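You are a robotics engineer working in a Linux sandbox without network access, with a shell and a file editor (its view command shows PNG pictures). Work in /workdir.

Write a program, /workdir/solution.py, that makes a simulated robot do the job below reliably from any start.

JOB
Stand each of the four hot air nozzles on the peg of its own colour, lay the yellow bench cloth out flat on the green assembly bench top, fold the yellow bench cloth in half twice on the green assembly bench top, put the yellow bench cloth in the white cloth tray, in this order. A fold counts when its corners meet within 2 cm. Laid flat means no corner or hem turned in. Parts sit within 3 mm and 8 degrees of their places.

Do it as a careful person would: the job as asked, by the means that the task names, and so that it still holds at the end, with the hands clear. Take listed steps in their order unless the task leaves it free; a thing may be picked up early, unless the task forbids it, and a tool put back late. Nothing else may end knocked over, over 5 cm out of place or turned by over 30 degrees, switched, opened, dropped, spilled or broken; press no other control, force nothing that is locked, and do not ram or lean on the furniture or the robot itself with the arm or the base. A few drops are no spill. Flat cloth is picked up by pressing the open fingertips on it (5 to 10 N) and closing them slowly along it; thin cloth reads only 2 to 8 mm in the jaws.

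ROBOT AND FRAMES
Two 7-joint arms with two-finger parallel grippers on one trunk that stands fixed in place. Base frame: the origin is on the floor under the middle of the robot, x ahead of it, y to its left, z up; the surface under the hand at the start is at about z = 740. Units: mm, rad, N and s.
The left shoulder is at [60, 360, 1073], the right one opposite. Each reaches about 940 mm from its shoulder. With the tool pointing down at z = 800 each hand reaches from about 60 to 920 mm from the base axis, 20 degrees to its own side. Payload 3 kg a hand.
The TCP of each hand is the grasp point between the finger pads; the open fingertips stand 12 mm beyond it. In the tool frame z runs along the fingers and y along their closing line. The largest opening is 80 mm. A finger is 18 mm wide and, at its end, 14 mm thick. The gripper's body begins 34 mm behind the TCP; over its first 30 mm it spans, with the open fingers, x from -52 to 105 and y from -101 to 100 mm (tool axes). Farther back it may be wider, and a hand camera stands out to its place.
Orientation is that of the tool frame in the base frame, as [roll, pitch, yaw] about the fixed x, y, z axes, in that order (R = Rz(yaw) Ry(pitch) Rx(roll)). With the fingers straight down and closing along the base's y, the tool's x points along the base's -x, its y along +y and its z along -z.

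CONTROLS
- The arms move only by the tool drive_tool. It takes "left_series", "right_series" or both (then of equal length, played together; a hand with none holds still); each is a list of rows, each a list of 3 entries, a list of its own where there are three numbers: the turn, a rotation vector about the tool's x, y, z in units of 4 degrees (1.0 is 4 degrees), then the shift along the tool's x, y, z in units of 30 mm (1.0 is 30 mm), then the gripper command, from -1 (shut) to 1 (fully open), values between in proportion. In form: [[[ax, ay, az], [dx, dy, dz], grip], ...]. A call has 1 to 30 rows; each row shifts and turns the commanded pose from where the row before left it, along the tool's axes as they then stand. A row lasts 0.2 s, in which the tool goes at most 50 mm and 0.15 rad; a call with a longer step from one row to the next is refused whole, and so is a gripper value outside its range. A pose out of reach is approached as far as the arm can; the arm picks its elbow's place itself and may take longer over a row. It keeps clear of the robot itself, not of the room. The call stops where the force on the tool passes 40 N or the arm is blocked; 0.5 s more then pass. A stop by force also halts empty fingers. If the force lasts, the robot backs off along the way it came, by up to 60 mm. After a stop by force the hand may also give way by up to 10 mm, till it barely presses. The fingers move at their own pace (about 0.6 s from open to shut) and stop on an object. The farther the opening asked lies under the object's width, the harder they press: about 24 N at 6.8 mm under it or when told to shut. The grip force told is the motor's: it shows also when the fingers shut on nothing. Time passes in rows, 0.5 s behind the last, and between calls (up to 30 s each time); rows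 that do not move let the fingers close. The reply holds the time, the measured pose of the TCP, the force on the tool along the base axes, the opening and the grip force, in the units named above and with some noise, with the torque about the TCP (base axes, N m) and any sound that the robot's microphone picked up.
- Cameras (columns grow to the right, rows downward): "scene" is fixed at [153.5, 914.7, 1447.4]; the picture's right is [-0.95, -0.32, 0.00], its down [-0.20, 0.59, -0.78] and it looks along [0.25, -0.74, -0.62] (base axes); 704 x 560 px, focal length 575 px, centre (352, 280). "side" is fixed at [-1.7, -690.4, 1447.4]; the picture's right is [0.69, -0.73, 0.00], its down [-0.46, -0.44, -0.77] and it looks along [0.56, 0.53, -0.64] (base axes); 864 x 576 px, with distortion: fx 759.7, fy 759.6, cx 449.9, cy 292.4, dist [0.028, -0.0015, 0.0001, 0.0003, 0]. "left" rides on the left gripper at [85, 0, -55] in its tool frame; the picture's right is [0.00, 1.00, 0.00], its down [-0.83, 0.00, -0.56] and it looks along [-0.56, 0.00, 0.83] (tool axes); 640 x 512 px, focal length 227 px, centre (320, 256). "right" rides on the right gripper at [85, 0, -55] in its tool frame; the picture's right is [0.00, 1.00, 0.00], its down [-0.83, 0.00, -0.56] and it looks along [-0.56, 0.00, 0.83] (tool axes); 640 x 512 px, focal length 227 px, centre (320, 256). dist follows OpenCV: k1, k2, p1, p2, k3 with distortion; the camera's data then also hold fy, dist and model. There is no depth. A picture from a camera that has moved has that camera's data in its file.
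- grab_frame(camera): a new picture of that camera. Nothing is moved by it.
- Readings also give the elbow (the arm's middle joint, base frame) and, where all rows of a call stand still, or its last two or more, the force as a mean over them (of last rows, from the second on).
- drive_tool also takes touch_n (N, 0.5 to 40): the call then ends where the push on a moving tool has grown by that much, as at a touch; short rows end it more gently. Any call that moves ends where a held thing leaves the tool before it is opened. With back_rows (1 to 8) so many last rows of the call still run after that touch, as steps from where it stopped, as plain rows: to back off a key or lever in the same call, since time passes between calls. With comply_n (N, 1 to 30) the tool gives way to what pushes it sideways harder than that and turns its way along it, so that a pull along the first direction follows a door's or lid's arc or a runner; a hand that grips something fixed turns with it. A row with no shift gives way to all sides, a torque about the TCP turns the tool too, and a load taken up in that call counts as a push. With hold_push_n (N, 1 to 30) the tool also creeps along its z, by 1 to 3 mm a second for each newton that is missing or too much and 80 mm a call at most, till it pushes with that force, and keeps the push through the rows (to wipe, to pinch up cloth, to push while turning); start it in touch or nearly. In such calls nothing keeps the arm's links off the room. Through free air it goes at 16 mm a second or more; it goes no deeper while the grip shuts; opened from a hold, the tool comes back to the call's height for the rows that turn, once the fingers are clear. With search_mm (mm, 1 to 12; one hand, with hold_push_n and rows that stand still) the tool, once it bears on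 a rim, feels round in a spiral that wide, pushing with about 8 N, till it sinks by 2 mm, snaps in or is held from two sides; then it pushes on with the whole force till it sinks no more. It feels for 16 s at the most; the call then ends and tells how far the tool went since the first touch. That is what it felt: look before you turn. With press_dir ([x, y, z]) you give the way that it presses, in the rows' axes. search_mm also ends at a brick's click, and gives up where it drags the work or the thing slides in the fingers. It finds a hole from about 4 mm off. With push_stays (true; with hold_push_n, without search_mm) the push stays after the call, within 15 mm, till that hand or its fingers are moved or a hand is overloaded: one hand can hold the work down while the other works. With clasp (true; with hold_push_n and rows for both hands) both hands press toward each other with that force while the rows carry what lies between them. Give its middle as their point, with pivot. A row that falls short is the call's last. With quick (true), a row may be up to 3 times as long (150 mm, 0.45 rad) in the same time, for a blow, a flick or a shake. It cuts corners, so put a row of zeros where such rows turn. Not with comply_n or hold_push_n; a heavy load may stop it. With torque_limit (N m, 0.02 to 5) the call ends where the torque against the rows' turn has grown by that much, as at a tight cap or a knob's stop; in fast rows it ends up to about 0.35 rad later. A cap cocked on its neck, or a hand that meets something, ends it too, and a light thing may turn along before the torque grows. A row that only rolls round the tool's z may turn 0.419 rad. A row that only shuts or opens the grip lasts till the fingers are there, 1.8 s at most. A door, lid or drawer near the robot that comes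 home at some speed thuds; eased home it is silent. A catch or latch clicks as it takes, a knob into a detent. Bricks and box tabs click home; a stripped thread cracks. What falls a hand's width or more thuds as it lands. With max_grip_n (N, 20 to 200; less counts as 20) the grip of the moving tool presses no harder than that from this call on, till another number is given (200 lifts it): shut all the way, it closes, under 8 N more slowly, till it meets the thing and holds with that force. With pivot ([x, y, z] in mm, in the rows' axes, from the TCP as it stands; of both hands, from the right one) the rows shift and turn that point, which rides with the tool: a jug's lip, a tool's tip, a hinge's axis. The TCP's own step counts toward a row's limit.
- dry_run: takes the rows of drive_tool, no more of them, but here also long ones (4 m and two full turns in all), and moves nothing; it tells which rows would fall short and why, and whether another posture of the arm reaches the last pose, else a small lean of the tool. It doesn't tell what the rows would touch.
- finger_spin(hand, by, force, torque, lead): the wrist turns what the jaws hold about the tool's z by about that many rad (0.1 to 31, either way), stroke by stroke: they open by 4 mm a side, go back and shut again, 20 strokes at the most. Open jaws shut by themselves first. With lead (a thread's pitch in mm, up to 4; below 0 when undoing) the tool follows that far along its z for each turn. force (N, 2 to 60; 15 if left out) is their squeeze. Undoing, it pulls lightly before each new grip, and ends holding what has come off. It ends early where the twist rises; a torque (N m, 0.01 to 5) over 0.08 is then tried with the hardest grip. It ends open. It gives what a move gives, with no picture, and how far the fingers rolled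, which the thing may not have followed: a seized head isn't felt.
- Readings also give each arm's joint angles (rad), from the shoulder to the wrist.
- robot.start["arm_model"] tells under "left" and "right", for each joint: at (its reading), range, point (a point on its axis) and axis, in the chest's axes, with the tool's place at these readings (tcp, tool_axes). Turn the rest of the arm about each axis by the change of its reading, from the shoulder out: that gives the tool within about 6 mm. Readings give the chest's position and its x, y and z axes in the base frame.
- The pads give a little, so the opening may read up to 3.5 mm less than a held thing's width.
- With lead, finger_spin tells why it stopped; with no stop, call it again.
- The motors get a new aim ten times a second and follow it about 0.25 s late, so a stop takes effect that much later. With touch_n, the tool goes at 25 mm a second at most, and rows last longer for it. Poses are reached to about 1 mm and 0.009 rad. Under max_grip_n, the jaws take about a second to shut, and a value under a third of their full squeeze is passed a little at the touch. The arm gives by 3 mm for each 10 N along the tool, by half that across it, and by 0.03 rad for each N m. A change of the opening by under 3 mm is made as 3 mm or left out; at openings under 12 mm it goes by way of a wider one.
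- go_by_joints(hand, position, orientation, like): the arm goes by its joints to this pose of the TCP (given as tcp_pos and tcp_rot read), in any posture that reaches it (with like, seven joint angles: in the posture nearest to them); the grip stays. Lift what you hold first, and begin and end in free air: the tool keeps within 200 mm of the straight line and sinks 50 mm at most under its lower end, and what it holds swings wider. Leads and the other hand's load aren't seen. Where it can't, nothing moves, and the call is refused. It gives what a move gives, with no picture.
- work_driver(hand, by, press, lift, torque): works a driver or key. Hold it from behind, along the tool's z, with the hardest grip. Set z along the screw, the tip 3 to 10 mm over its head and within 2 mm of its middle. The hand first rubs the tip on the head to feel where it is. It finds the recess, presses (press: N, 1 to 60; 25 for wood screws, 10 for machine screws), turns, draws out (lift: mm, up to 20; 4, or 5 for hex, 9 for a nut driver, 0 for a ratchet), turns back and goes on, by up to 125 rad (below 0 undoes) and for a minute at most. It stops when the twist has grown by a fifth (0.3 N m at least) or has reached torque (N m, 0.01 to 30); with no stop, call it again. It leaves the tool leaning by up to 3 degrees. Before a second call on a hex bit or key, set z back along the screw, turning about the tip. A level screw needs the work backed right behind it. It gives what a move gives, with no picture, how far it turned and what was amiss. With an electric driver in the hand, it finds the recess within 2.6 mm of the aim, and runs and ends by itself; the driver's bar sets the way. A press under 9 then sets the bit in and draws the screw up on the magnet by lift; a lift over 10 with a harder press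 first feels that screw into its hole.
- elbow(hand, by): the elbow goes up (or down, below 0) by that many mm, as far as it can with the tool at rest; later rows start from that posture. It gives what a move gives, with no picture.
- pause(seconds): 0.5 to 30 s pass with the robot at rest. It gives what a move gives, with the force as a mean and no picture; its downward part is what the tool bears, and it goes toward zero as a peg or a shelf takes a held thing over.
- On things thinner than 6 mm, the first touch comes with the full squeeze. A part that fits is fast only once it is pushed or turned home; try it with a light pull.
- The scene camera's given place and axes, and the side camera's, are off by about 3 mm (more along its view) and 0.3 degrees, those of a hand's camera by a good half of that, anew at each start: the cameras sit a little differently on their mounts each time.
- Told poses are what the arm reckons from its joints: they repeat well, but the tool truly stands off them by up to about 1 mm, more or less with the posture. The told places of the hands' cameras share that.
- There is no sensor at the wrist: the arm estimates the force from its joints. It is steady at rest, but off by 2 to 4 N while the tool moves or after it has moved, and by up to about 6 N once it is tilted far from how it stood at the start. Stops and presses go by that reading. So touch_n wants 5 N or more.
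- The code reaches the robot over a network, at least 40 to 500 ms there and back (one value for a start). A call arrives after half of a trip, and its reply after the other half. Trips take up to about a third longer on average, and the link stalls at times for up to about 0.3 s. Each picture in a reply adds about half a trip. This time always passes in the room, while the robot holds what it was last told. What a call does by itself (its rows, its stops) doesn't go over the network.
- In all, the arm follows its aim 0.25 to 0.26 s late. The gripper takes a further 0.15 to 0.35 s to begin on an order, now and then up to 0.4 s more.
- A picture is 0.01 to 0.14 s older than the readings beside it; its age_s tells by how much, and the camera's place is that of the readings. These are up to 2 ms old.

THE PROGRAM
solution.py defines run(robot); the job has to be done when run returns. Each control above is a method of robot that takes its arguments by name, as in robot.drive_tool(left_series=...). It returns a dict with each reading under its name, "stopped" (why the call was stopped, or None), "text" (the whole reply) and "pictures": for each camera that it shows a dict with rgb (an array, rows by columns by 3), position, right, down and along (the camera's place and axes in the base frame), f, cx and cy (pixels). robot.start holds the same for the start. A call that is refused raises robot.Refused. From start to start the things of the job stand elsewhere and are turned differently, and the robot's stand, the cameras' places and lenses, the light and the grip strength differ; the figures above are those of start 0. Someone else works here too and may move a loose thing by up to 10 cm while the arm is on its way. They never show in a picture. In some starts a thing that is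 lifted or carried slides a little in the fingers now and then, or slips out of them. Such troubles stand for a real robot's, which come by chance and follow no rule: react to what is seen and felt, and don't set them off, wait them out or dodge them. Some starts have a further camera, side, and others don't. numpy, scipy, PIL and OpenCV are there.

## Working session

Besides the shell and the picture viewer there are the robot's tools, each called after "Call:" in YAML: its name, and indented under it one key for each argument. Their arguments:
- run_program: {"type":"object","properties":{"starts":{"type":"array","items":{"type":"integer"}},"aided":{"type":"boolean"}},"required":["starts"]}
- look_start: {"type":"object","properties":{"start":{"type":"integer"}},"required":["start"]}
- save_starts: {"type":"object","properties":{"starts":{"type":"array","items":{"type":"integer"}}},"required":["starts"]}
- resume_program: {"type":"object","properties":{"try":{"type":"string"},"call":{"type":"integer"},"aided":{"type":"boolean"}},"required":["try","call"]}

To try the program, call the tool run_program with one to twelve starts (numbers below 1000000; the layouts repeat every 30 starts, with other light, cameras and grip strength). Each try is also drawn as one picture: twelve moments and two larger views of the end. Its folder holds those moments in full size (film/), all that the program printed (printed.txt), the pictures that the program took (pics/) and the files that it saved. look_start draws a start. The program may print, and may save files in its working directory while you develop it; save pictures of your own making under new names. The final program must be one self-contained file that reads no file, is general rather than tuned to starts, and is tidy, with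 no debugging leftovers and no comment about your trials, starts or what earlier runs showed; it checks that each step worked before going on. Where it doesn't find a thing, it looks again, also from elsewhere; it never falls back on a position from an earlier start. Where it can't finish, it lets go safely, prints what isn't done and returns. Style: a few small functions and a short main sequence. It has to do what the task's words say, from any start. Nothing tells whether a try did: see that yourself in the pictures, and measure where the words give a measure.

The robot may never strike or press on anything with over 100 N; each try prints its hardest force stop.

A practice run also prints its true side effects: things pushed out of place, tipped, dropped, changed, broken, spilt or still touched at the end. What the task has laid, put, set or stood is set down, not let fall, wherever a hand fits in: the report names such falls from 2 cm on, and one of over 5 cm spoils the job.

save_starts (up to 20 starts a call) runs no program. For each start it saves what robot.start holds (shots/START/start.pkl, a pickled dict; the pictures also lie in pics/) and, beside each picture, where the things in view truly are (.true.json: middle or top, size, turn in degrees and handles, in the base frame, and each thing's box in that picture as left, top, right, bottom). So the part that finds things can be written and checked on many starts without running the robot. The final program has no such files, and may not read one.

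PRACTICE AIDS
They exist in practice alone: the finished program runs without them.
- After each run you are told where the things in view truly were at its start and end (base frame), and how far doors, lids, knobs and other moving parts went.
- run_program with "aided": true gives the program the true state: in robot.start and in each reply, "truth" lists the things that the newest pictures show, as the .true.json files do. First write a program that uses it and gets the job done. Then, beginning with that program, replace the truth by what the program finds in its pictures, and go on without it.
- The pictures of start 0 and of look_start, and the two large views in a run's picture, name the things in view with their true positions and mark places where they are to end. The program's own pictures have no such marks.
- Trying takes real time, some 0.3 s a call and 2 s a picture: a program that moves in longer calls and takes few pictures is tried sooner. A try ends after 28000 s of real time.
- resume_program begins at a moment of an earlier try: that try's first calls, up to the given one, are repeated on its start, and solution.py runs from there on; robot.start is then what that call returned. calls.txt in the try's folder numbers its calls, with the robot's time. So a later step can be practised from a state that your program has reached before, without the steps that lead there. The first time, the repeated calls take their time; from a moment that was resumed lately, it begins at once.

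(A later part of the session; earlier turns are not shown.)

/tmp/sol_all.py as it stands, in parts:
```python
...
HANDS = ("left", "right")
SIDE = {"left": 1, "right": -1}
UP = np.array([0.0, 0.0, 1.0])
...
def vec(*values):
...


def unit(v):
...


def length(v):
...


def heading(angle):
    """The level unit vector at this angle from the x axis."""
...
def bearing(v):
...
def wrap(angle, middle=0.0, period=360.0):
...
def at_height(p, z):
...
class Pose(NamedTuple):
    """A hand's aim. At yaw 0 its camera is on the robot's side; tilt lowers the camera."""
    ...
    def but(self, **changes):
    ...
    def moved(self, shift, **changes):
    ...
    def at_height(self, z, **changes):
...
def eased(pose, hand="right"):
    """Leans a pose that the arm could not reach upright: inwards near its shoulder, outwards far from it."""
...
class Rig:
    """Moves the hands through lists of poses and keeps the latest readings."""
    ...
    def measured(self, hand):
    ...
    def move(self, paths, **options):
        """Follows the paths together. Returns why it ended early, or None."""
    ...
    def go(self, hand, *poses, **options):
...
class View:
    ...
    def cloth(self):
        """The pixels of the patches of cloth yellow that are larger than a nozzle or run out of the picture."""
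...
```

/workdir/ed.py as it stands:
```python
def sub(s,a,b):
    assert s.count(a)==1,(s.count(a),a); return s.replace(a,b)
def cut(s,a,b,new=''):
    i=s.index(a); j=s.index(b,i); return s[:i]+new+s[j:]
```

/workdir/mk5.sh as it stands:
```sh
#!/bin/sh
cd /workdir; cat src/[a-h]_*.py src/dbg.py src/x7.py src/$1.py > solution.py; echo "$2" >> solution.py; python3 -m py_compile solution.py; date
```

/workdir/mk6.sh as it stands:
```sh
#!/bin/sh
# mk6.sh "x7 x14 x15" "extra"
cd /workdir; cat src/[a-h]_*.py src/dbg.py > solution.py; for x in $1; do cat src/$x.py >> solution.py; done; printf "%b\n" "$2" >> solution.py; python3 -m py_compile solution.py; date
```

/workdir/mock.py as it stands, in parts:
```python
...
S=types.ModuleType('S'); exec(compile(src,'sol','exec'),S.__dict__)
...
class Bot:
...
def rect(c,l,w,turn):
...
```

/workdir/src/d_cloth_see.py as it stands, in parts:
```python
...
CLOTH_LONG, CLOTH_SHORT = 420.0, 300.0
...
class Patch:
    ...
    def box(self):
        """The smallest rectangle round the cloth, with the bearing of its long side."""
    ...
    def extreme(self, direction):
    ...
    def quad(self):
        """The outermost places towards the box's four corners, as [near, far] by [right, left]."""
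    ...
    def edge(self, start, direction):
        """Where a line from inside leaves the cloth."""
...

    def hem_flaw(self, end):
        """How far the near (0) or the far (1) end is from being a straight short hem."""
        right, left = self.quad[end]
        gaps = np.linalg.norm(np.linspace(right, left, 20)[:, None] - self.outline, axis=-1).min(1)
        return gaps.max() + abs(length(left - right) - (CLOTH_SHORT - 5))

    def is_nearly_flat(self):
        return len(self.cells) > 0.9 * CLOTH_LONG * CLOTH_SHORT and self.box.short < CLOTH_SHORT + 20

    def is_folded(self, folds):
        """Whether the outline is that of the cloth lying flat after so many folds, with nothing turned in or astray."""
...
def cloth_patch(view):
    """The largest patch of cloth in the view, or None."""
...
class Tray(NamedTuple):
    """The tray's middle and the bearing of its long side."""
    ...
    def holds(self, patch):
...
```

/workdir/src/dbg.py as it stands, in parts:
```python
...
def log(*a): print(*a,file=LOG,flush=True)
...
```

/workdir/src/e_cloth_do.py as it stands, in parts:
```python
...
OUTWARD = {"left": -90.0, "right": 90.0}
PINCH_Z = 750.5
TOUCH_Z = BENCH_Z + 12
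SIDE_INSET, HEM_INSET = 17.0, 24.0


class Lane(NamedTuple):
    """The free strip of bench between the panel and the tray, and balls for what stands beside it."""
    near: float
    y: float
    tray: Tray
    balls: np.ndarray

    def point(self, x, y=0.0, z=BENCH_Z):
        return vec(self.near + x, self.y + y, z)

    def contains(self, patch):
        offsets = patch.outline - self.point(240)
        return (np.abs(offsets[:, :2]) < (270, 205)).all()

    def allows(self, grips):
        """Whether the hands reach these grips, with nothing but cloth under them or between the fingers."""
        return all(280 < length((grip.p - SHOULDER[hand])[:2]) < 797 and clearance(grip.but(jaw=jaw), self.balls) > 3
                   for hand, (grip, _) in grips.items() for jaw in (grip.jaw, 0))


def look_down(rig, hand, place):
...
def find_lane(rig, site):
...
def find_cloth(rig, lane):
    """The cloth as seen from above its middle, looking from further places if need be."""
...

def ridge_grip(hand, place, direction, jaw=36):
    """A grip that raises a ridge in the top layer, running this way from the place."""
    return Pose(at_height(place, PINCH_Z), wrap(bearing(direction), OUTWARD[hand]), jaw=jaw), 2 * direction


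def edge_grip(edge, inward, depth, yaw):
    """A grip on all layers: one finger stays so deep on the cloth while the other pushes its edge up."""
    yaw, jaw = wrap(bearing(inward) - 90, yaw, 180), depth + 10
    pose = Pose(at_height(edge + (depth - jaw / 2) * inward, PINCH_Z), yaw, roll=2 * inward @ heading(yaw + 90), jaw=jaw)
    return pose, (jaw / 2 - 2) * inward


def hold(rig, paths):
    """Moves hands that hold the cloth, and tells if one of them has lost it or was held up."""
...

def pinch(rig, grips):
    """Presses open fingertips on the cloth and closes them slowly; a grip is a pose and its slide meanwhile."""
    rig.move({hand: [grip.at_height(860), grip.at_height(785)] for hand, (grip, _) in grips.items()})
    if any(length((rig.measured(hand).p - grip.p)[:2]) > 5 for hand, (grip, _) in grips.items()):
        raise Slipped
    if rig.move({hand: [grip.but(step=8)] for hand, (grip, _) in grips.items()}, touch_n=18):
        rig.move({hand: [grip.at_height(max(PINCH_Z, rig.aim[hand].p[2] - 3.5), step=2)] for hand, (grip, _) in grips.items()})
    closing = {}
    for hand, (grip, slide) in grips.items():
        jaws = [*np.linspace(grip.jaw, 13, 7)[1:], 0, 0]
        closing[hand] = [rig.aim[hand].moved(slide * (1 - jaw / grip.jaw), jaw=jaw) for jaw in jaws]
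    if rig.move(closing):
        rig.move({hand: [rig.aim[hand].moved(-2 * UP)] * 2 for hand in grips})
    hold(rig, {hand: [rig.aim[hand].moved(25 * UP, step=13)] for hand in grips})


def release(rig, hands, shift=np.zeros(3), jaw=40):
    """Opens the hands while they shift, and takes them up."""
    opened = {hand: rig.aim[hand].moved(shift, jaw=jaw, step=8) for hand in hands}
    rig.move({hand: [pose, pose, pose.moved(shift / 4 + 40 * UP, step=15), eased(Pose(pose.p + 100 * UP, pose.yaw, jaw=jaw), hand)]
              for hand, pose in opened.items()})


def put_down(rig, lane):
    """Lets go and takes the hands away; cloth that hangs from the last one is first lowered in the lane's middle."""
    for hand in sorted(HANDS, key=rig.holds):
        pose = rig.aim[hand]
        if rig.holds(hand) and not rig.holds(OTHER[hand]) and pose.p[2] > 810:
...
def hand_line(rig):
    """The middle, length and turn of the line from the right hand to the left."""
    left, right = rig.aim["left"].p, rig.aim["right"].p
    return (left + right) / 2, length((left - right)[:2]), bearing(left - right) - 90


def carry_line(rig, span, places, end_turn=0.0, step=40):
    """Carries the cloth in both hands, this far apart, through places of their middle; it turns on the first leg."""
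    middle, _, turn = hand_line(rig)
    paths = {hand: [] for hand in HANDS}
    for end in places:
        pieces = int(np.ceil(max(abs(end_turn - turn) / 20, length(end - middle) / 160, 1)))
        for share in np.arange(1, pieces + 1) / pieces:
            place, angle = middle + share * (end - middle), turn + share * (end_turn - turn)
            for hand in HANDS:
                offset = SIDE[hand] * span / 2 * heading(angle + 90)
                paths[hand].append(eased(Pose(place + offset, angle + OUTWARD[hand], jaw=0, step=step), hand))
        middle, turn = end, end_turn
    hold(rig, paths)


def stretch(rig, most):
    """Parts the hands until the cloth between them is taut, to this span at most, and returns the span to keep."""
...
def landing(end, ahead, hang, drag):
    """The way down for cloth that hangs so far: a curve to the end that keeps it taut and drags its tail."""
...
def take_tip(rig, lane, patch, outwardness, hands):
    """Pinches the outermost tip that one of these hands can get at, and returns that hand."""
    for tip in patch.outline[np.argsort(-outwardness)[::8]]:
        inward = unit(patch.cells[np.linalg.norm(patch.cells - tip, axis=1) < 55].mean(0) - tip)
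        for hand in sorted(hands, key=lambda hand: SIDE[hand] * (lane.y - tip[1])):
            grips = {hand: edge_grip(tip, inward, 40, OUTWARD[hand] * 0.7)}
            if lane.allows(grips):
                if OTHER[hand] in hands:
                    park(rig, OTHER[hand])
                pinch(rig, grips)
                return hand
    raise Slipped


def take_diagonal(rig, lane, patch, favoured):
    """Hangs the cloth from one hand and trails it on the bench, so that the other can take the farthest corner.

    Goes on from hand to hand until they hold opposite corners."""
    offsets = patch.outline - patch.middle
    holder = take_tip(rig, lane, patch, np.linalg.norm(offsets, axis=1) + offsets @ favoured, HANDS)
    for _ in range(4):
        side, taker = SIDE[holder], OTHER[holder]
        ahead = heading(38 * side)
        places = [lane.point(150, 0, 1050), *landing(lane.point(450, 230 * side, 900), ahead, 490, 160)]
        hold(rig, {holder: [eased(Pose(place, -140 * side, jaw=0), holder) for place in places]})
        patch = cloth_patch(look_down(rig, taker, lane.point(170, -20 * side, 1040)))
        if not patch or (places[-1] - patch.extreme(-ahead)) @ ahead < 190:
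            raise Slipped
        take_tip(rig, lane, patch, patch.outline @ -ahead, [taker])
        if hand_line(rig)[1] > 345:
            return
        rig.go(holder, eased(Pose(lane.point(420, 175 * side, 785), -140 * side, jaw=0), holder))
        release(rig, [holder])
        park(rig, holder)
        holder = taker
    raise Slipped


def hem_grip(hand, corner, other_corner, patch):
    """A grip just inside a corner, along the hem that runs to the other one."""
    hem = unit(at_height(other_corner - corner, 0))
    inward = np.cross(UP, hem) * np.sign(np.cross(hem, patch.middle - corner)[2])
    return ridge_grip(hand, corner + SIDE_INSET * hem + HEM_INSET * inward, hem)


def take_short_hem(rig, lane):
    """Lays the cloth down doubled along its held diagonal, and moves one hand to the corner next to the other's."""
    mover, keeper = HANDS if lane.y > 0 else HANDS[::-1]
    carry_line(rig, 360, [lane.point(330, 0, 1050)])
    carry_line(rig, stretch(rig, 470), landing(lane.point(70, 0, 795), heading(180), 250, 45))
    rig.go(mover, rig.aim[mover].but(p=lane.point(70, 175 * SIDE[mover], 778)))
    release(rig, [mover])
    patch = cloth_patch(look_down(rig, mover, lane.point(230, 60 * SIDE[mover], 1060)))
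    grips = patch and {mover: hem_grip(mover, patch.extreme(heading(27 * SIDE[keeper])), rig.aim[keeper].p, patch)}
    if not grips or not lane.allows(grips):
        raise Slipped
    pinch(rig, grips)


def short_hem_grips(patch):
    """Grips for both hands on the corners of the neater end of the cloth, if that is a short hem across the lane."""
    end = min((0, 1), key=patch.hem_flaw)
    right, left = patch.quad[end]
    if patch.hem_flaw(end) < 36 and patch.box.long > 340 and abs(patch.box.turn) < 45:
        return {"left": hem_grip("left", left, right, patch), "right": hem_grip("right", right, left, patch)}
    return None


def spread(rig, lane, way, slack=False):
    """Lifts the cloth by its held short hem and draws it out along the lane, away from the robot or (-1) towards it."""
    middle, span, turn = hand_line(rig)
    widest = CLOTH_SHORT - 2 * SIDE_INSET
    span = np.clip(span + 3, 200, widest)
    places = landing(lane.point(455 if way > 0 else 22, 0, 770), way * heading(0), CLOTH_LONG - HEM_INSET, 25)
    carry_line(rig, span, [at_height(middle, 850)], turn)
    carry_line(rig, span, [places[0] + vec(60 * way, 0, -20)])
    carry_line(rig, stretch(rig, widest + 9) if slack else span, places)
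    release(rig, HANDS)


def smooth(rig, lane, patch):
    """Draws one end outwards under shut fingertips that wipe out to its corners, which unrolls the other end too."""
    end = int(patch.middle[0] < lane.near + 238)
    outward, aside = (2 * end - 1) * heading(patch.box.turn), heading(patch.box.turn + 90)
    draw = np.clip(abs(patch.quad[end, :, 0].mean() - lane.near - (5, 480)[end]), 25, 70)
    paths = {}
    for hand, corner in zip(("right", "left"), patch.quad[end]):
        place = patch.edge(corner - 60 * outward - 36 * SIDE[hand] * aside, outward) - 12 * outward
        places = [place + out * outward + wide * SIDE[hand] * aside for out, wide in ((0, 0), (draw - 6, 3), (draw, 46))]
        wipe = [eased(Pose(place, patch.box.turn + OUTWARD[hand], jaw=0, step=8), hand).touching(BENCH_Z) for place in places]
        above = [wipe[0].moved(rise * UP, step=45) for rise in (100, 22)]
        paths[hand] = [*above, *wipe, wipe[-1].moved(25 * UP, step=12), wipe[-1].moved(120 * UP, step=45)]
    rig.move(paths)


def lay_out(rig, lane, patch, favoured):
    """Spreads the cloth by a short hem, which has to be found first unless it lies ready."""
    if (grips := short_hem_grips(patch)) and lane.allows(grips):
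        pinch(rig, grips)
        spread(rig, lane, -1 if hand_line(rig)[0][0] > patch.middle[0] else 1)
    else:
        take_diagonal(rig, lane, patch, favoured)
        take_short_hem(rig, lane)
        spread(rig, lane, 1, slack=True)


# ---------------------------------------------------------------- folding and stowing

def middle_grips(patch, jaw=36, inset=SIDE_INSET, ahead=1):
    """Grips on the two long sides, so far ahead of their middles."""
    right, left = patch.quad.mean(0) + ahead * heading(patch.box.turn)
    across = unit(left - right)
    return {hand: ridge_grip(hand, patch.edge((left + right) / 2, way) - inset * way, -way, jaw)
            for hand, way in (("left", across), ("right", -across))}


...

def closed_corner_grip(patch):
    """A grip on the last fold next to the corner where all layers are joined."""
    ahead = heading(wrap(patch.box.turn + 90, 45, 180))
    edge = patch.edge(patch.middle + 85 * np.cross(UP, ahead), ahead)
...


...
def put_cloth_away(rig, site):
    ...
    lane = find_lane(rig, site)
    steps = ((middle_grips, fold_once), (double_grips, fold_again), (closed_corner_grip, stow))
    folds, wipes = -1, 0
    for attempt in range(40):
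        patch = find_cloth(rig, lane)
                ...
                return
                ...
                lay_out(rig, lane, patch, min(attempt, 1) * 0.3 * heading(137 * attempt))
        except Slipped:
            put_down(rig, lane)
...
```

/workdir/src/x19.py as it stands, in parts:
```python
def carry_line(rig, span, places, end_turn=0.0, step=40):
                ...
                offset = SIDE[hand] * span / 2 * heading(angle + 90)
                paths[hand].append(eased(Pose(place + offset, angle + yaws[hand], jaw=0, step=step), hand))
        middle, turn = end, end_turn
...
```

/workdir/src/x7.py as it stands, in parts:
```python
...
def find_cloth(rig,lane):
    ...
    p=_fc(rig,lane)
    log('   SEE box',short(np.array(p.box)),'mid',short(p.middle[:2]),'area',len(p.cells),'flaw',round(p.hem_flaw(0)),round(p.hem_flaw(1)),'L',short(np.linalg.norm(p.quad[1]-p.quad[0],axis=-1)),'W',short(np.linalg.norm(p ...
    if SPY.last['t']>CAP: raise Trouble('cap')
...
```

```bash
cd /workdir && python3 - <<'EOF'
from ed import *
s=open('src/e_cloth_do.py').read()
s=cut(s,'SIDE_INSET, HEM_INSET = 17.0, 24.0\n','\n\nclass Lane','PINCH_JAW, HEM_INSET = 34.0, 12.0\n')
s=cut(s,'def ridge_grip(','def edge_grip(','''def ridge_grip(hand, place, direction, jaw=PINCH_JAW, z=PINCH_Z):
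    """A grip that raises a ridge in the top layer, running this way from the place."""
    return Pose(at_height(place, z), wrap(bearing(direction), OUTWARD[hand]), jaw=jaw), 2 * direction


def hem_grips(corners):
    """Grips just inside the two corners of a hem. Each raises a ridge across it, towards the other hand."""
    along = unit(at_height(corners["left"] - corners["right"], 0))
    yaws = {hand: wrap(bearing(along) - 90, OUTWARD[hand] / 2, 180) for hand in HANDS}
    return {hand: (Pose(at_height(corner - SIDE[hand] * (PINCH_JAW / 2 + 11) * along, PINCH_Z), yaws[hand], jaw=PINCH_JAW),
                   -SIDE[hand] * (PINCH_JAW / 2 + 3) * along) for hand, corner in corners.items()}


''')
s=cut(s,'def pinch(','def release(','''def pinch(rig, grips):
    """Presses open fingertips on the cloth and closes them along it; a grip is a pose and its slide meanwhile."""
    rig.move({hand: [grip.at_height(850), grip.at_height(778)] for hand, (grip, _) in grips.items()})
    if any(length((rig.measured(hand).p - grip.p)[:2]) > 5 for hand, (grip, _) in grips.items()):
        raise Slipped
    if rig.move({hand: [grip.but(step=8)] for hand, (grip, _) in grips.items()}, touch_n=18):
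        rig.move({hand: [grip.at_height(max(grip.p[2], rig.aim[hand].p[2] - 3.5), step=2)] for hand, (grip, _) in grips.items()})
    closing = {hand: [rig.aim[hand].moved(share * slide, jaw=0) for share in (0.5, 1, 1)] for hand, (_, slide) in grips.items()}
    if rig.move(closing):
        rig.move({hand: [poses[-1].moved(UP, step=6)] * 2 for hand, poses in closing.items()})
    if max(map(rig.opening, grips)) > 6:
        rig.move({hand: [poses[-1].moved(3 * UP)] * 5 for hand, poses in closing.items()})
    hold(rig, {hand: [rig.aim[hand].moved(25 * UP, step=13)] for hand in grips})


def unpinch(rig, ahead):
    """Presses both hands on the bench and opens them along it, which draws the corners of their hem out flat."""
    along, paths = heading(hand_line(rig)[2] + 90), {}
    for hand in HANDS:
        down = Pose(at_height(rig.aim[hand].p, PINCH_Z + 1), rig.aim[hand].yaw, jaw=0, step=4)
        opening = [down.moved(SIDE[hand] * jaw / 2 * along + jaw / 4 * ahead, jaw=jaw, step=8) for jaw in (14, 28, 42, 42)]
        paths[hand] = [down, *opening, opening[-1].moved(25 * UP, step=12), eased(opening[-1].moved(110 * UP, step=45), hand)]
    if rig.move(paths):
        rig.move({hand: poses[-3:] for hand, poses in paths.items()})


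''')
s=sub(s,'''    middle, _, turn = hand_line(rig)
    paths = {hand: [] for hand in HANDS}
''','''    middle, _, turn = hand_line(rig)
    yaws, paths = {hand: rig.aim[hand].yaw - turn for hand in HANDS}, {hand: [] for hand in HANDS}
''')
s=sub(s,'angle + OUTWARD[hand], jaw=0, step=step)','angle + yaws[hand], jaw=0, step=step)')
s=sub(s,'grips = {hand: edge_grip(tip, inward, 40, OUTWARD[hand] * 0.7)}','grips = {hand: ridge_grip(hand, tip + 30 * inward, inward, 44)}')
s=sub(s,'''    for _ in range(4):
        side, taker''','''    for least in (350, 320, 290):
        side, taker''')
s=sub(s,'hand_line(rig)[1] > 345:','hand_line(rig)[1] > least:')
s=cut(s,'def hem_grip(','def smooth(','''def take_short_hem(rig, lane):
    """Lays the cloth down doubled along its held diagonal, and moves one hand to the corner next to the other's."""
    mover, keeper = HANDS if lane.y > 0 else HANDS[::-1]
    rig.move({hand: [eased(Pose(lane.point(330, 170 * SIDE[hand], z), OUTWARD[hand], jaw=0), hand) for z in (1050,)] for hand in HANDS})
    carry_line(rig, stretch(rig, 460), landing(lane.point(70, 0, 795), heading(180), 250, 45))
    rig.go(mover, rig.aim[mover].but(p=lane.point(70, 175 * SIDE[mover], 770)))
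    release(rig, [mover])
    patch = cloth_patch(look_down(rig, mover, lane.point(230, 60 * SIDE[mover], 1060)))
    if not patch:
        raise Slipped
    grips = {mover: inset(hem_grips({mover: patch.extreme(heading(27 * SIDE[keeper])), keeper: rig.aim[keeper].p}), patch)[mover]}
    if not lane.allows(grips):
        raise Slipped
    pinch(rig, grips)


def inset(grips, patch):
    """The grips of a hem, moved from its edge on to the cloth."""
    across = np.cross(UP, unit(grips["left"][0].p - grips["right"][0].p))
    inward = across * np.sign((patch.middle - grips["left"][0].p) @ across)
    return {hand: (grip.moved(HEM_INSET * inward), slide) for hand, (grip, slide) in grips.items()}


def best_hem(lane, patch):
    """Grips on the neatest side of the cloth that the hands can take, and its bearing from the cloth's middle."""
    for flaw, direction, right, left in sorted(patch.sides(), key=lambda side: side[0]):
        grips = inset(hem_grips({"left": left, "right": right}), patch)
        if flaw < 60 and abs(patch.box.turn) < 40 and lane.allows(grips):
            return grips, direction
    return None


def spread(rig, lane, direction, span):
    """Lifts the cloth by its held hem and draws it out this way, so that it lies along the lane."""
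    middle, _, turn = hand_line(rig)
    ahead, end_turn = heading(direction), -direction if direction % 180 else 0
    hang = (CLOTH_SHORT if direction % 180 else CLOTH_LONG) - HEM_INSET
    places = landing(lane.point(212, 0, 765) + ((hang - HEM_INSET) / 2 - 10) * ahead, ahead, hang, 25)
    carry_line(rig, span, [at_height(middle, 850)], turn)
    carry_line(rig, span, [places[0] + 60 * ahead - 20 * UP, *places], end_turn)
    unpinch(rig, ahead)


''')
s=cut(s,'def lay_out(','\n# ---------------------------------------------------------------- folding','''def lay_out(rig, lane, patch, favoured):
    """Finds a short hem in the heap and spreads the cloth by it."""
    take_diagonal(rig, lane, patch, favoured)
    take_short_hem(rig, lane)
    spread(rig, lane, 0, np.clip(hand_line(rig)[1], 190, 220))

''')
s=cut(s,'def middle_grips(','def closed_corner_grip(','''def middle_grips(patch, inset=17, ahead=1, **style):
    """Grips on the two long sides, so far ahead of their middles."""
    right, left = patch.quad.mean(0) + ahead * heading(patch.box.turn)
    across = unit(left - right)
    return {hand: ridge_grip(hand, patch.edge((left + right) / 2, way) - inset * way, -way, **style)
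            for hand, way in (("left", across), ("right", -across))}


def double_grips(patch):
    """Wide, firm grips on the very edges take both layers. The half that will lie on top has the shorter way round."""
    return middle_grips(patch, 8, -3, jaw=80, z=PINCH_Z - 2.5)


def fold(rig, grips, hang, end, direction):
    """Lifts the cloth by its middle line until the halves hang together, and draws it down on its side."""
    pinch(rig, grips)
    middle, span, turn = hand_line(rig)
    places = landing(end, heading(direction), hang, 50)
    carry_line(rig, span + 3, [at_height(middle, places[0][2])], turn, 30)
    carry_line(rig, span + 3, places, wrap(direction, 0, 180), 30)


def fold_once(rig, lane, grips):
    fold(rig, grips, CLOTH_LONG / 2, lane.point(137, 71, 764), 120)
    release(rig, HANDS, 8 * heading(120))


def fold_again(rig, lane, grips):
    """After this fold the hands sweep on, to tip over the tall ridge that they held."""
    fold(rig, grips, CLOTH_SHORT / 2 - 20, lane.point(290, 15, 766), 30)
    way = ((36, 0, 10), (36, 0, 10), (81, 0, 12), (81, 100, 30))
    rig.move({hand: [rig.aim[hand].moved(ahead * heading(30) + rise * UP, jaw=80, step=step) for ahead, rise, step in way] for hand in HANDS})


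''')
s=cut(s,'    folds, wipes = -1, 0\n    for attempt','        except Slipped','''    folds, spreads = -1, 0
    for attempt in range(40):
        patch = find_cloth(rig, lane)
        folds = next((count for count in range(3) if count <= folds + 1 and patch.is_folded(count)), -1)
        if folds == 2 and patch.middle[1] > lane.y + 200:
            lane = find_lane(rig, site)
            if lane.tray.holds(patch):
                return
        try:
            if folds >= 0 and lane.allows(grips := steps[folds][0](patch)):
                steps[folds][1](rig, lane, grips)
            elif spreads < 4 and len(patch.cells) > 0.55 * CLOTH_LONG * CLOTH_SHORT and (hem := best_hem(lane, patch)):
                folds, spreads = -1, spreads + 1
                pinch(rig, hem[0])
                spread(rig, lane, hem[1], hand_line(rig)[1])
            else:
                folds, spreads = -1, 0
                lay_out(rig, lane, patch, min(attempt, 1) * 0.3 * heading(137 * attempt))
''')
open('src/e_cloth_do.py','w').write(s)
d=open('src/d_cloth_see.py').read()
d=cut(d,'    def hem_flaw(','    def is_nearly_flat','''    def sides(self):
        """Each side's flaw as a straight, whole hem, its bearing from the middle, and its corners for the right and left hand."""
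        (near_right, near_left), (far_right, far_left) = self.quad
        for direction, right, left in ((0, far_right, far_left), (180, near_right, near_left),
                                       (90, near_left, far_left), (-90, far_right, near_right)):
            gaps = np.linalg.norm(np.linspace(right, left, 20)[:, None] - self.outline, axis=-1).min(1)
            whole = CLOTH_LONG if direction % 180 else CLOTH_SHORT
            yield gaps.max() + abs(length(left - right) - (whole - 5)), direction, right, left

''')
open('src/d_cloth_see.py','w').write(d)
x=open('src/x7.py').read()
x=sub(x,"'flaw',round(p.hem_flaw(0)),round(p.hem_flaw(1))","'flaw','/'.join(str(round(s[0])) for s in p.sides())")
open('src/x7.py','w').write(x)
EOF
cat > src/x14.py <<'EOF'
def corners(tag,turn,m):
    c=np.array(SPY.truth['yellow bench cloth']['own_corners'])
    s=f"{tag}{((c-at_height(m,740))@vec(heading(turn),heading(turn+90),UP).T).round().astype(int).tolist()}"
    log('   NOTE',s.replace(', ',','))
def fold(rig, grips, hang, end, direction,_f=fold):
    l,r=grips['left'][0].p,grips['right'][0].p; corners('at',bearing(l-r)-90,(l+r)/2)
    _f(rig,grips,hang,end,direction); log('   NOTE',f"o{rig.opening('left')},{rig.opening('right')}")
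def stow(rig,lane,grips,_f=stow):
    corners('at',30,grips['left'][0].p); _f(rig,lane,grips)
EOF
cat > mock2.py <<'EOF'
from mock import *
for near,y,tray in ((374,20,S.Tray(619,380,-3)),(350,-77,S.Tray(470,275,19)),(372,78,S.Tray(682,450,-19)),(374,-62,S.Tray(682,280,19))):
    b=Bot(); rig=S.Rig(b); lane=S.Lane(near,y,tray,np.array([[0,0,-999,1.]])); S.find_tray=lambda r,n:(tray,None)
    p=rect((near+212,y),420,300,0)
    for fl,d,r,l in p.sides():
        g=S.inset(S.hem_grips({'left':l,'right':r}),p); b.far={}; b.rows=0
        S.pinch(rig,g); S.spread(rig,lane,d,S.hand_line(rig)[1])
        print(near,y,d,round(fl),lane.allows(g),{h[0]:(np.round(q.p[:2]).tolist(),round(q.yaw),np.round(rig.aim[h].p[:2]).tolist(),round(rig.aim[h].yaw)) for h,(q,_) in g.items()},{h[0]:round(v) for h,v in b.far.items()},round(b.rows*.2))
    for k,(c,l,w,t) in enumerate((((near+215,y),420,300,0),((near+190,y-20),310,215,33),((near+240,y-10),218,158,123))):
        p=rect(c,l,w,t); g,f=((S.middle_grips,S.fold_once),(S.double_grips,S.fold_again),(S.closed_corner_grip,S.stow))[k]
        b.far={}; grips=g(p); f(rig,lane,grips); print(f.__name__,lane.allows(grips),{h[0]:round(v) for h,v in b.far.items()},end='; ')
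    S.cloth_patch=lambda v:rect((near+230,y),480,60,38); rig.look=lambda h:None; b.far={}
    try: S.take_diagonal(rig,lane,rect((near+200,y+50),200,150,20),S.UP)
    except S.Slipped: print('slip')
    S.cloth_patch=lambda v:rect((near+200,y),300,200,90); S.take_short_hem(rig,lane); S.spread(rig,lane,0,200); print({h:round(rig.aim[h].yaw) for h in S.HANDS})
EOF
python3 mock2.py
```

```text
374 20 0 2 True {'l': ([782.0, 140.0], 0, [784.0, 141.0], 0), 'r': ([782.0, -100.0], 0, [784.0, -101.0], 0)} {'l': 761, 'r': 774} 18
374 20 180 2 True {'l': ([390.0, 140.0], 0, [388.0, 141.0], 0), 'r': ([390.0, -100.0], 0, [388.0, -101.0], 0)} {'l': 827, 'r': 840} 19
374 20 90 2 True {'l': ([766.0, 156.0], -90, [767.0, 158.0], -90), 'r': ([406.0, 156.0], 90, [405.0, 158.0], 90)} {'l': 877, 'r': 633} 16
374 20 -90 2 True {'l': ([406.0, -116.0], -90, [405.0, -118.0], 270), 'r': ([766.0, -116.0], 90, [767.0, -119.0], 450)} {'l': 801, 'r': 902} 27
fold_once True {'l': 834, 'r': 744}; fold_again True {'l': 656, 'r': 804}; stow True {'l': 785}; {'left': -4, 'right': 157}
350 -77 0 2 True {'l': ([758.0, 43.0], 0, [760.0, 44.0], 0), 'r': ([758.0, -197.0], 0, [760.0, -198.0], 0)} {'l': 775, 'r': 722} 18
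350 -77 180 2 True {'l': ([366.0, 43.0], 0, [364.0, 44.0], 0), 'r': ([366.0, -197.0], 0, [364.0, -198.0], 0)} {'l': 839, 'r': 789} 19
350 -77 90 2 True {'l': ([742.0, 59.0], -90, [743.0, 62.0], -90), 'r': ([382.0, 59.0], 90, [381.0, 62.0], 90)} {'l': 923, 'r': 541} 17
350 -77 -90 2 True {'l': ([382.0, -213.0], -90, [381.0, -215.0], 270), 'r': ([742.0, -213.0], 90, [743.0, -216.0], 450)} {'l': 849, 'r': 823} 26
fold_once True {'l': 871, 'r': 695}; fold_again True {'l': 670, 'r': 744}; stow True {'l': 746}; {'left': -158, 'right': 4}
372 78 0 2 True {'l': ([780.0, 198.0], 0, [782.0, 199.0], 0), 'r': ([780.0, -42.0], 0, [782.0, -43.0], 0)} {'l': 743, 'r': 795} 19
372 78 180 2 True {'l': ([388.0, 198.0], 0, [386.0, 199.0], 0), 'r': ([388.0, -42.0], 0, [386.0, -43.0], 0)} {'l': 811, 'r': 859} 19
372 78 90 2 True {'l': ([764.0, 214.0], -90, [765.0, 216.0], -90), 'r': ([404.0, 214.0], 90, [403.0, 216.0], 90)} {'l': 840, 'r': 680} 16
372 78 -90 2 True {'l': ([404.0, -58.0], -90, [403.0, -60.0], 270), 'r': ([764.0, -58.0], 90, [765.0, -61.0], 450)} {'l': 766, 'r': 939} 27
fold_once True {'l': 803, 'r': 763}; fold_again True {'l': 639, 'r': 829}; stow True {'l': 759}; {'left': -4, 'right': 157}
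374 -62 0 2 True {'l': ([782.0, 58.0], 0, [784.0, 59.0], 0), 'r': ([782.0, -182.0], 0, [784.0, -183.0], 0)} {'l': 791, 'r': 749} 18
374 -62 180 2 True {'l': ([390.0, 58.0], 0, [388.0, 59.0], 0), 'r': ([390.0, -182.0], 0, [388.0, -183.0], 0)} {'l': 855, 'r': 816} 19
374 -62 90 2 True {'l': ([766.0, 74.0], -90, [767.0, 76.0], -90), 'r': ([406.0, 74.0], 90, [405.0, 76.0], 90)} {'l': 930, 'r': 568} 17
374 -62 -90 2 True {'l': ([406.0, -198.0], -90, [405.0, -200.0], 270), 'r': ([766.0, -198.0], 90, [767.0, -201.0], 450)} {'l': 855, 'r': 851} 26
fold_once True {'l': 881, 'r': 721}; fold_again True {'l': 685, 'r': 772}; stow True {'l': 943}; {'left': -158, 'right': 4}
```

```bash
cd /workdir && python3 - <<'EOF'
from ed import *
s=open('src/e_cloth_do.py').read()
s=sub(s,'length((left - right)[:2]), bearing(left - right) - 90','length((left - right)[:2]), wrap(bearing(left - right) - 90)')
open('src/e_cloth_do.py','w').write(s)
EOF
python3 mock2.py | grep -e '-90 2' | cut -c1-200; ./mk6.sh "x7 x14" "CAP=330; NOZ=False"
```

```text
374 20 -90 2 True {'l': ([406.0, -116.0], -90, [405.0, -118.0], -90), 'r': ([766.0, -116.0], 90, [767.0, -119.0], 90)} {'l': 711, 'r': 902} 16
350 -77 -90 2 True {'l': ([382.0, -213.0], -90, [381.0, -215.0], -90), 'r': ([742.0, -213.0], 90, [743.0, -216.0], 90)} {'l': 726, 'r': 823} 16
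372 78 -90 2 True {'l': ([404.0, -58.0], -90, [403.0, -60.0], -90), 'r': ([764.0, -58.0], 90, [765.0, -61.0], 90)} {'l': 693, 'r': 939} 16
374 -62 -90 2 True {'l': ([406.0, -198.0], -90, [405.0, -200.0], -90), 'r': ([766.0, -198.0], 90, [767.0, -201.0], 90)} {'l': 741, 'r': 851} 16
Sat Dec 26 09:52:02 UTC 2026
```

Call:
run_program:
  starts: [4,10,20,22]
  aided: true

```text
start 4: the program ran to its end; ended at 344 s after 138 calls; force stops 3, the hardest at 40 N; side effects: none; picture: runs/051_start4/film.png
truly, at the start (base frame, mm): fine nozzle middle [450.0, -312.0, 769.0], turned 57.0 degrees; small nozzle middle [501.0, -231.0, 769.0], turned -90.0 degrees; medium nozzle middle [444.0, -229.0, 769.0], turned -38.0 degrees; wide nozzle middle [501.0, -277.0, 769.0], turned -90.0 degrees; yellow bench cloth middle [578.0, 43.0, 763.0], its own corners [[631.0, 69.0, 741.0], [668.0, -5.0, 752.0], [537.0, -43.0, 741.0], [605.0, 163.0, 768.0]], 16% lying open; green assembly bench top top [700.0, 60.0, 740.0], turned -90.0 degrees; white cloth tray top [583.0, 383.0, 744.0], turned 98.0 degrees; nozzle panel middle [535.0, -300.0, 744.0], turned -90.0 degrees; nozzle rack middle [585.0, -300.0, 760.0], turned -90.0 degrees; cloth tray middle [583.0, 383.0, 755.0], turned -82.0 degrees
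truly, at the end (base frame, mm): fine nozzle middle [450.0, -312.0, 769.0], turned 57.0 degrees; small nozzle middle [501.0, -231.0, 769.0], turned -90.0 degrees; medium nozzle middle [444.0, -229.0, 769.0], turned -38.0 degrees; wide nozzle middle [501.0, -277.0, 769.0], turned -90.0 degrees; yellow bench cloth middle [574.0, 368.0, 752.0], its own corners [[674.0, 301.0, 745.0], [666.0, 308.0, 750.0], [661.0, 289.0, 748.0], [669.0, 295.0, 750.0]], 23% lying open; green assembly bench top top [700.0, 60.0, 740.0], turned -90.0 degrees; white cloth tray top [583.0, 383.0, 744.0], turned 98.0 degrees; cloth tray middle [583.0, 383.0, 755.0], turned -82.0 degrees; nozzle panel middle [535.0, -300.0, 744.0], turned -90.0 degrees; nozzle rack middle [585.0, -300.0, 760.0], turned -90.0 degrees
Not done: folding the cloth and putting it in the tray (cap).

start 10: the program ran to its end; ended at 387 s after 169 calls; force stops 6, the hardest at 54 N; side effects: none; picture: runs/051_start10/film.png
truly, at the start (base frame, mm): fine nozzle middle [294.0, -461.0, 752.0], turned 77.0 degrees; small nozzle middle [391.0, -372.0, 769.0], turned -23.0 degrees; medium nozzle middle [292.0, -423.0, 751.0], turned 76.0 degrees; wide nozzle middle [294.0, -312.0, 752.0], turned -87.0 degrees; yellow bench cloth middle [445.0, -10.0, 760.0], its own corners [[499.0, 23.0, 741.0], [549.0, -42.0, 751.0], [413.0, -92.0, 741.0], [452.0, 122.0, 743.0]], 18% lying open; green assembly bench top top [600.0, -40.0, 740.0], turned -90.0 degrees; white cloth tray top [469.0, 277.0, 744.0], turned 76.0 degrees; nozzle rack middle [485.0, -400.0, 760.0], turned -90.0 degrees; nozzle panel middle [435.0, -400.0, 744.0], turned -90.0 degrees; cloth tray middle [469.0, 277.0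, 755.0], turned -104.0 degrees
truly, at the end (base frame, mm): fine nozzle middle [294.0, -461.0, 752.0], turned 77.0 degrees; small nozzle middle [391.0, -372.0, 769.0], turned -23.0 degrees; medium nozzle middle [292.0, -423.0, 751.0], turned 76.0 degrees; wide nozzle middle [294.0, -312.0, 752.0], turned -87.0 degrees; yellow bench cloth middle [538.0, -44.0, 757.0], its own corners [[540.0, -122.0, 746.0], [626.0, -72.0, 743.0], [484.0, -110.0, 757.0], [523.0, -103.0, 768.0]], 19% lying open; green assembly bench top top [600.0, -40.0, 740.0], turned -90.0 degrees; white cloth tray top [469.0, 277.0, 744.0], turned 76.0 degrees; nozzle rack middle [485.0, -400.0, 760.0], turned -90.0 degrees; nozzle panel middle [435.0, -400.0, 744.0], turned -90.0 degrees; cloth tray middle [469.0, 277.0, 755.0], turned -104.0 degrees
Not done: folding the cloth and putting it in the tray (cap).

start 20: the program ran to its end; ended at 352 s after 151 calls; force stops 1, the hardest at 40 N; side effects: none; picture: runs/051_start20/film.png
truly, at the start (base frame, mm): fine nozzle middle [448.0, -238.0, 769.0], turned -4.0 degrees; small nozzle middle [531.0, -234.0, 769.0], turned -81.0 degrees; medium nozzle middle [493.0, -369.0, 769.0], turned -90.0 degrees; wide nozzle middle [475.0, -317.0, 769.0], turned -32.0 degrees; yellow bench cloth middle [526.0, 84.0, 765.0], its own corners [[595.0, 126.0, 741.0], [606.0, 48.0, 748.0], [467.0, 32.0, 757.0], [581.0, 192.0, 741.0]], 17% lying open; green assembly bench top top [700.0, 60.0, 740.0], turned -90.0 degrees; white cloth tray top [556.0, 372.0, 744.0], turned 106.0 degrees; nozzle rack middle [585.0, -300.0, 760.0], turned -90.0 degrees; nozzle panel middle [535.0, -300.0, 744.0], turned -90.0 degrees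; cloth tray middle [556.0, 372.0, 755.0], turned -74.0 degrees
truly, at the end (base frame, mm): fine nozzle middle [448.0, -238.0, 769.0], turned -4.0 degrees; small nozzle middle [531.0, -234.0, 769.0], turned -81.0 degrees; medium nozzle middle [493.0, -369.0, 769.0], turned -90.0 degrees; wide nozzle middle [475.0, -317.0, 769.0], turned -32.0 degrees; yellow bench cloth middle [589.0, 20.0, 742.0], its own corners [[788.0, 161.0, 741.0], [793.0, -119.0, 742.0], [396.0, -133.0, 741.0], [415.0, 146.0, 741.0]], 96% lying open; green assembly bench top top [700.0, 60.0, 740.0], turned -90.0 degrees; white cloth tray top [556.0, 372.0, 744.0], turned 106.0 degrees; nozzle panel middle [535.0, -300.0, 744.0], turned -90.0 degrees; nozzle rack middle [585.0, -300.0, 760.0], turned -90.0 degrees; cloth tray middle [556.0, 372.0, 755.0], turned -74.0 degrees
Not done: folding the cloth and putting it in the tray (cap).

start 22: the program ran to its end; ended at 358 s after 140 calls; force stops 5, the hardest at 47 N; side effects: none; picture: runs/051_start22/film.png
truly, at the start (base frame, mm): fine nozzle middle [348.0, -468.0, 769.0], turned 41.0 degrees; small nozzle middle [350.0, -329.0, 769.0], turned 89.0 degrees; medium nozzle middle [415.0, -548.0, 751.0], turned 57.0 degrees; wide nozzle middle [357.0, -404.0, 769.0], turned -88.0 degrees; yellow bench cloth middle [523.0, -31.0, 765.0], its own corners [[579.0, 5.0, 742.0], [605.0, -72.0, 751.0], [465.0, -65.0, 761.0], [568.0, 78.0, 741.0]], 16% lying open; green assembly bench top top [600.0, -40.0, 740.0], turned -90.0 degrees; white cloth tray top [527.0, 290.0, 744.0], turned 83.0 degrees; nozzle rack middle [485.0, -400.0, 760.0], turned -90.0 degrees; nozzle panel middle [435.0, -400.0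, 744.0], turned -90.0 degrees; cloth tray middle [527.0, 290.0, 755.0], turned -97.0 degrees
truly, at the end (base frame, mm): fine nozzle middle [348.0, -468.0, 769.0], turned 41.0 degrees; small nozzle middle [350.0, -329.0, 769.0], turned 89.0 degrees; medium nozzle middle [415.0, -548.0, 751.0], turned 57.0 degrees; wide nozzle middle [357.0, -404.0, 769.0], turned -88.0 degrees; yellow bench cloth middle [592.0, -61.0, 744.0], its own corners [[433.0, -80.0, 745.0], [390.0, -136.0, 753.0], [744.0, -206.0, 742.0], [771.0, 54.0, 754.0]], 69% lying open; green assembly bench top top [600.0, -40.0, 740.0], turned -90.0 degrees; white cloth tray top [527.0, 290.0, 744.0], turned 83.0 degrees; nozzle rack middle [485.0, -400.0, 760.0], turned -90.0 degrees; nozzle panel middle [435.0, -400.0, 744.0], turned -90.0 degrees; cloth tray middle [527.0, 290.0, 755.0], turned -97.0 degrees
Not done: folding the cloth and putting it in the tray (cap).
```

```bash
cd /workdir; python3 cs.py '051*' | cut -c1-330; python3 - <<'EOF'
import re,subprocess,glob
args=[]
for d in sorted(glob.glob('runs/051*')):
    n=0;L=[]
    for l in open(d+'/log.txt'):
        m=re.match(r'\[ *\d+\] #(\d+)',l)
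        if m: n=m[1]
        if l.startswith('   SEE'): L.append(n)
    args.append(d[5:]+':'+','.join(L[1:]))
print(args); open('/tmp/args','w').write(' '.join(args))
EOF
Y=-280,300 X=330,880 python3 cv.py 0.45 6 $(cat /tmp/args)
```

```text
== 051_start10
 put_cloth_away lane (350,-75.4,Tray(468.9,276.3,-14.0))
#10 [211,174,-54] mid [445,-2] A23254 0.18 diagonal l r370 short_hem spread:0
#42 [418,263,-4] mid [584,-99] A87200 0.7 spread:-9
#52 [415,303,0.0] mid [542,-79] A112185 flaw 81/15/83/22 L [398,375] W [296,241] [] meet [241,281,379,398,431,502] 0.89 F#54 F#56 F#57 SLIP#58[hold<pinch]
#67 [418,301,-1] mid [543,-80] A110542 flaw 82/33/82/16 L [411,378] W [266,241] [] meet [241,264,381,399,428,498] 0.88 spread:-9
#77 [413,307,1] mid [537,-87] A110557 flaw 67/17/100/26 L [394,357] W [299,245] [] meet [234,284,370,395,415,502] 0.89 F#80 spread:18
#89 [423,299,-4] mid [554,-80] A121043 flaw 11/26/9/29 L [388,412] W [283,290] [] meet [285,293,376,416,471,508] 0.97 diagonal r l381 short_hem spread:0
#122 [422,286,-2] mid [569,-92] A103753 flaw 41/46/71/53 L [374,364] W [265,269] [] meet [248,284,340,371,381,499] 0.84 spread:0 F#129 SLIP#129[hold<carry_line<spread]
#139 [240,172,2] mid [502,-87] A27878 0.22 diagonal F#145 r lost#157 SLIP#157[hold<pinch<take_tip<take_tip<take_diagonal]
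#167 [163,163,-70] mid [540,-39] A23488 0.19 withdraw
   [ 949] #169 t=387.0 driv
== 051_start20
 put_cloth_away lane (371.0,20.2,Tray(555.6,372.0,16.2))
#8 [173,161,-75] mid [526,97] A21335 0.17 diagonal r SLIP#18[take_diagonal]
#26 [160,154,-73] mid [515,40] A17935 0.13 diagonal l r345 l373 short_hem spread:0
#71 [419,272,4] mid [597,37] A102900 flaw 42/72/9/50 L [382,413] W [230,263] [] meet [252,267,315,413,436,453] 0.81 spread:90
#82 [424,300,0.1] mid [582,28] A123259 flaw 17/23/22/18 L [405,402] W [283,285] [] meet [279,285,404,404,492,494] 0.97 spread:0
#94 [418,297,-0.7] mid [578,23] A113220 flaw 26/14/9/61 L [376,410] W [290,282] [] meet [289,290,369,411,476,494] 0.9 spread:90
#105 [413,305,-0.2] mid [568,22] A116317 flaw 64/7/14/39 L [401,405] W [292,262] [] meet [261,291,404,407,478,502] 0.92 F#108 spread:18
#117 [423,300,-0.0] mid [580,21] A125227 flaw 11/3/3/9 L [410,415] W [294,291] [0] meet [293,295,411,415,501,513] 1.0 diagonal l r409 short_hem spread:0
#149 [418,301,1] mid [585,19] A120358 flaw 19/27/39/24 L [395,387] W [288,282] [] meet [280,280,373,397,462,490] 0.96 withdraw
   [ 937] #151 t=351.5 driv
== 051_start22
 put_cloth_away lane (350,-62.5,Tray(525.6,291.4,-7.3))
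#8 [172,157,-66] mid [523,-15] A20598 0.16 diagonal r l294 r406 short_hem spread:0
#56 [428,271,2] mid [565,-66] A104374 flaw 68/40/14/19 L [421,409] W [260,234] [] meet [227,258,354,400,415,477] 0.83 spread:90
#67 [417,301,-1] mid [554,-54] A119344 flaw 41/38/21/42 L [401,401] W [266,265] [] meet [247,269,376,398,450,480] 0.95 spread:90
#78 [417,302,-1] mid [555,-58] A117910 flaw 37/30/54/36 L [404,376] W [274,268] [] meet [260,269,386,387,431,502] 0.95 F#81 spread:18 F#87
#91 [422,298,2] mid [559,-49] A122172 flaw 28/8/16/24 L [408,402] W [291,277] [] meet [276,290,398,401,469,509] 0.99 F#93 F#94 F#95 spread:18
#105 [424,298,2] mid [558,-54] A121424 flaw 36/23/28/27 L [415,390] W [288,264] [] meet [268,290,386,394,449,508] 0.98 diagonal r l369 short_hem spread:0
#138 [394,269,-5] mid [583,-78] A84564 0.69 withdraw
   [ 922] #140 t=358.2 driv
== 051_start4
 put_cloth_away lane (373.0,34.5,Tray(584.0,384.5,8.0))
#8 [219,136,-76] mid [582,55] A20148 0.16 diagonal F#11 l SLIP#23[hold<pinch<take_tip<take_tip<take_diagonal]
#31 [190,163,-0.0] mid [565,-10] A24060 0.18 diagonal l r276 l369 short_hem spread:0 F#72
#76 [418,279,3] mid [600,34] A99116 0.79 spread:90
#87 [415,302,0.3] mid [585,37] A121075 flaw 32/6/12/35 L [403,407] W [293,269] [] meet [259,295,387,409,467,501] 0.96 F#90 spread:18
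#99 [420,299,0.0] mid [581,36] A122880 flaw 14/12/7/14 L [409,411] W [286,286] [0] meet [289,289,411,414,502,505] 0.99 fold_once at[[203,147,2],[204,-142,1],[-207,-149,1],[-211,140,2]] o1.7,2.7
#110 [303,211,29] mid [552,33] A62507 flaw 98/97/126/131 L [289,291] W [203,204] [1] meet [6,7,287,288,293,294] 0.5 fold_again at[[147,-107,5],[-141,-97,2],[-146,-93,1],[148,-103,1]] o3.4,5.4 rfar
#121 [215,162,-64] mid [637,32] A32545 flaw 150/167/222/221 L [199,198] W [137,153] [2] meet [8,11,11,11,17,19] 0.26 at[[-136,-182,1],[-129,-174,6],[-147,-169,4],[-140,-177,6]] stow
#136 [210,165,2] mid [579,370] A29533 0.23 withdraw
   [ 918] #138 t=343.5 driv
['051_start10:42,52,67,77,89,122,139,167', '051_start20:26,71,82,94,105,117,149', '051_start22:56,67,78,91,105,138', '051_start4:31,76,87,99,110,121,136']
28
```

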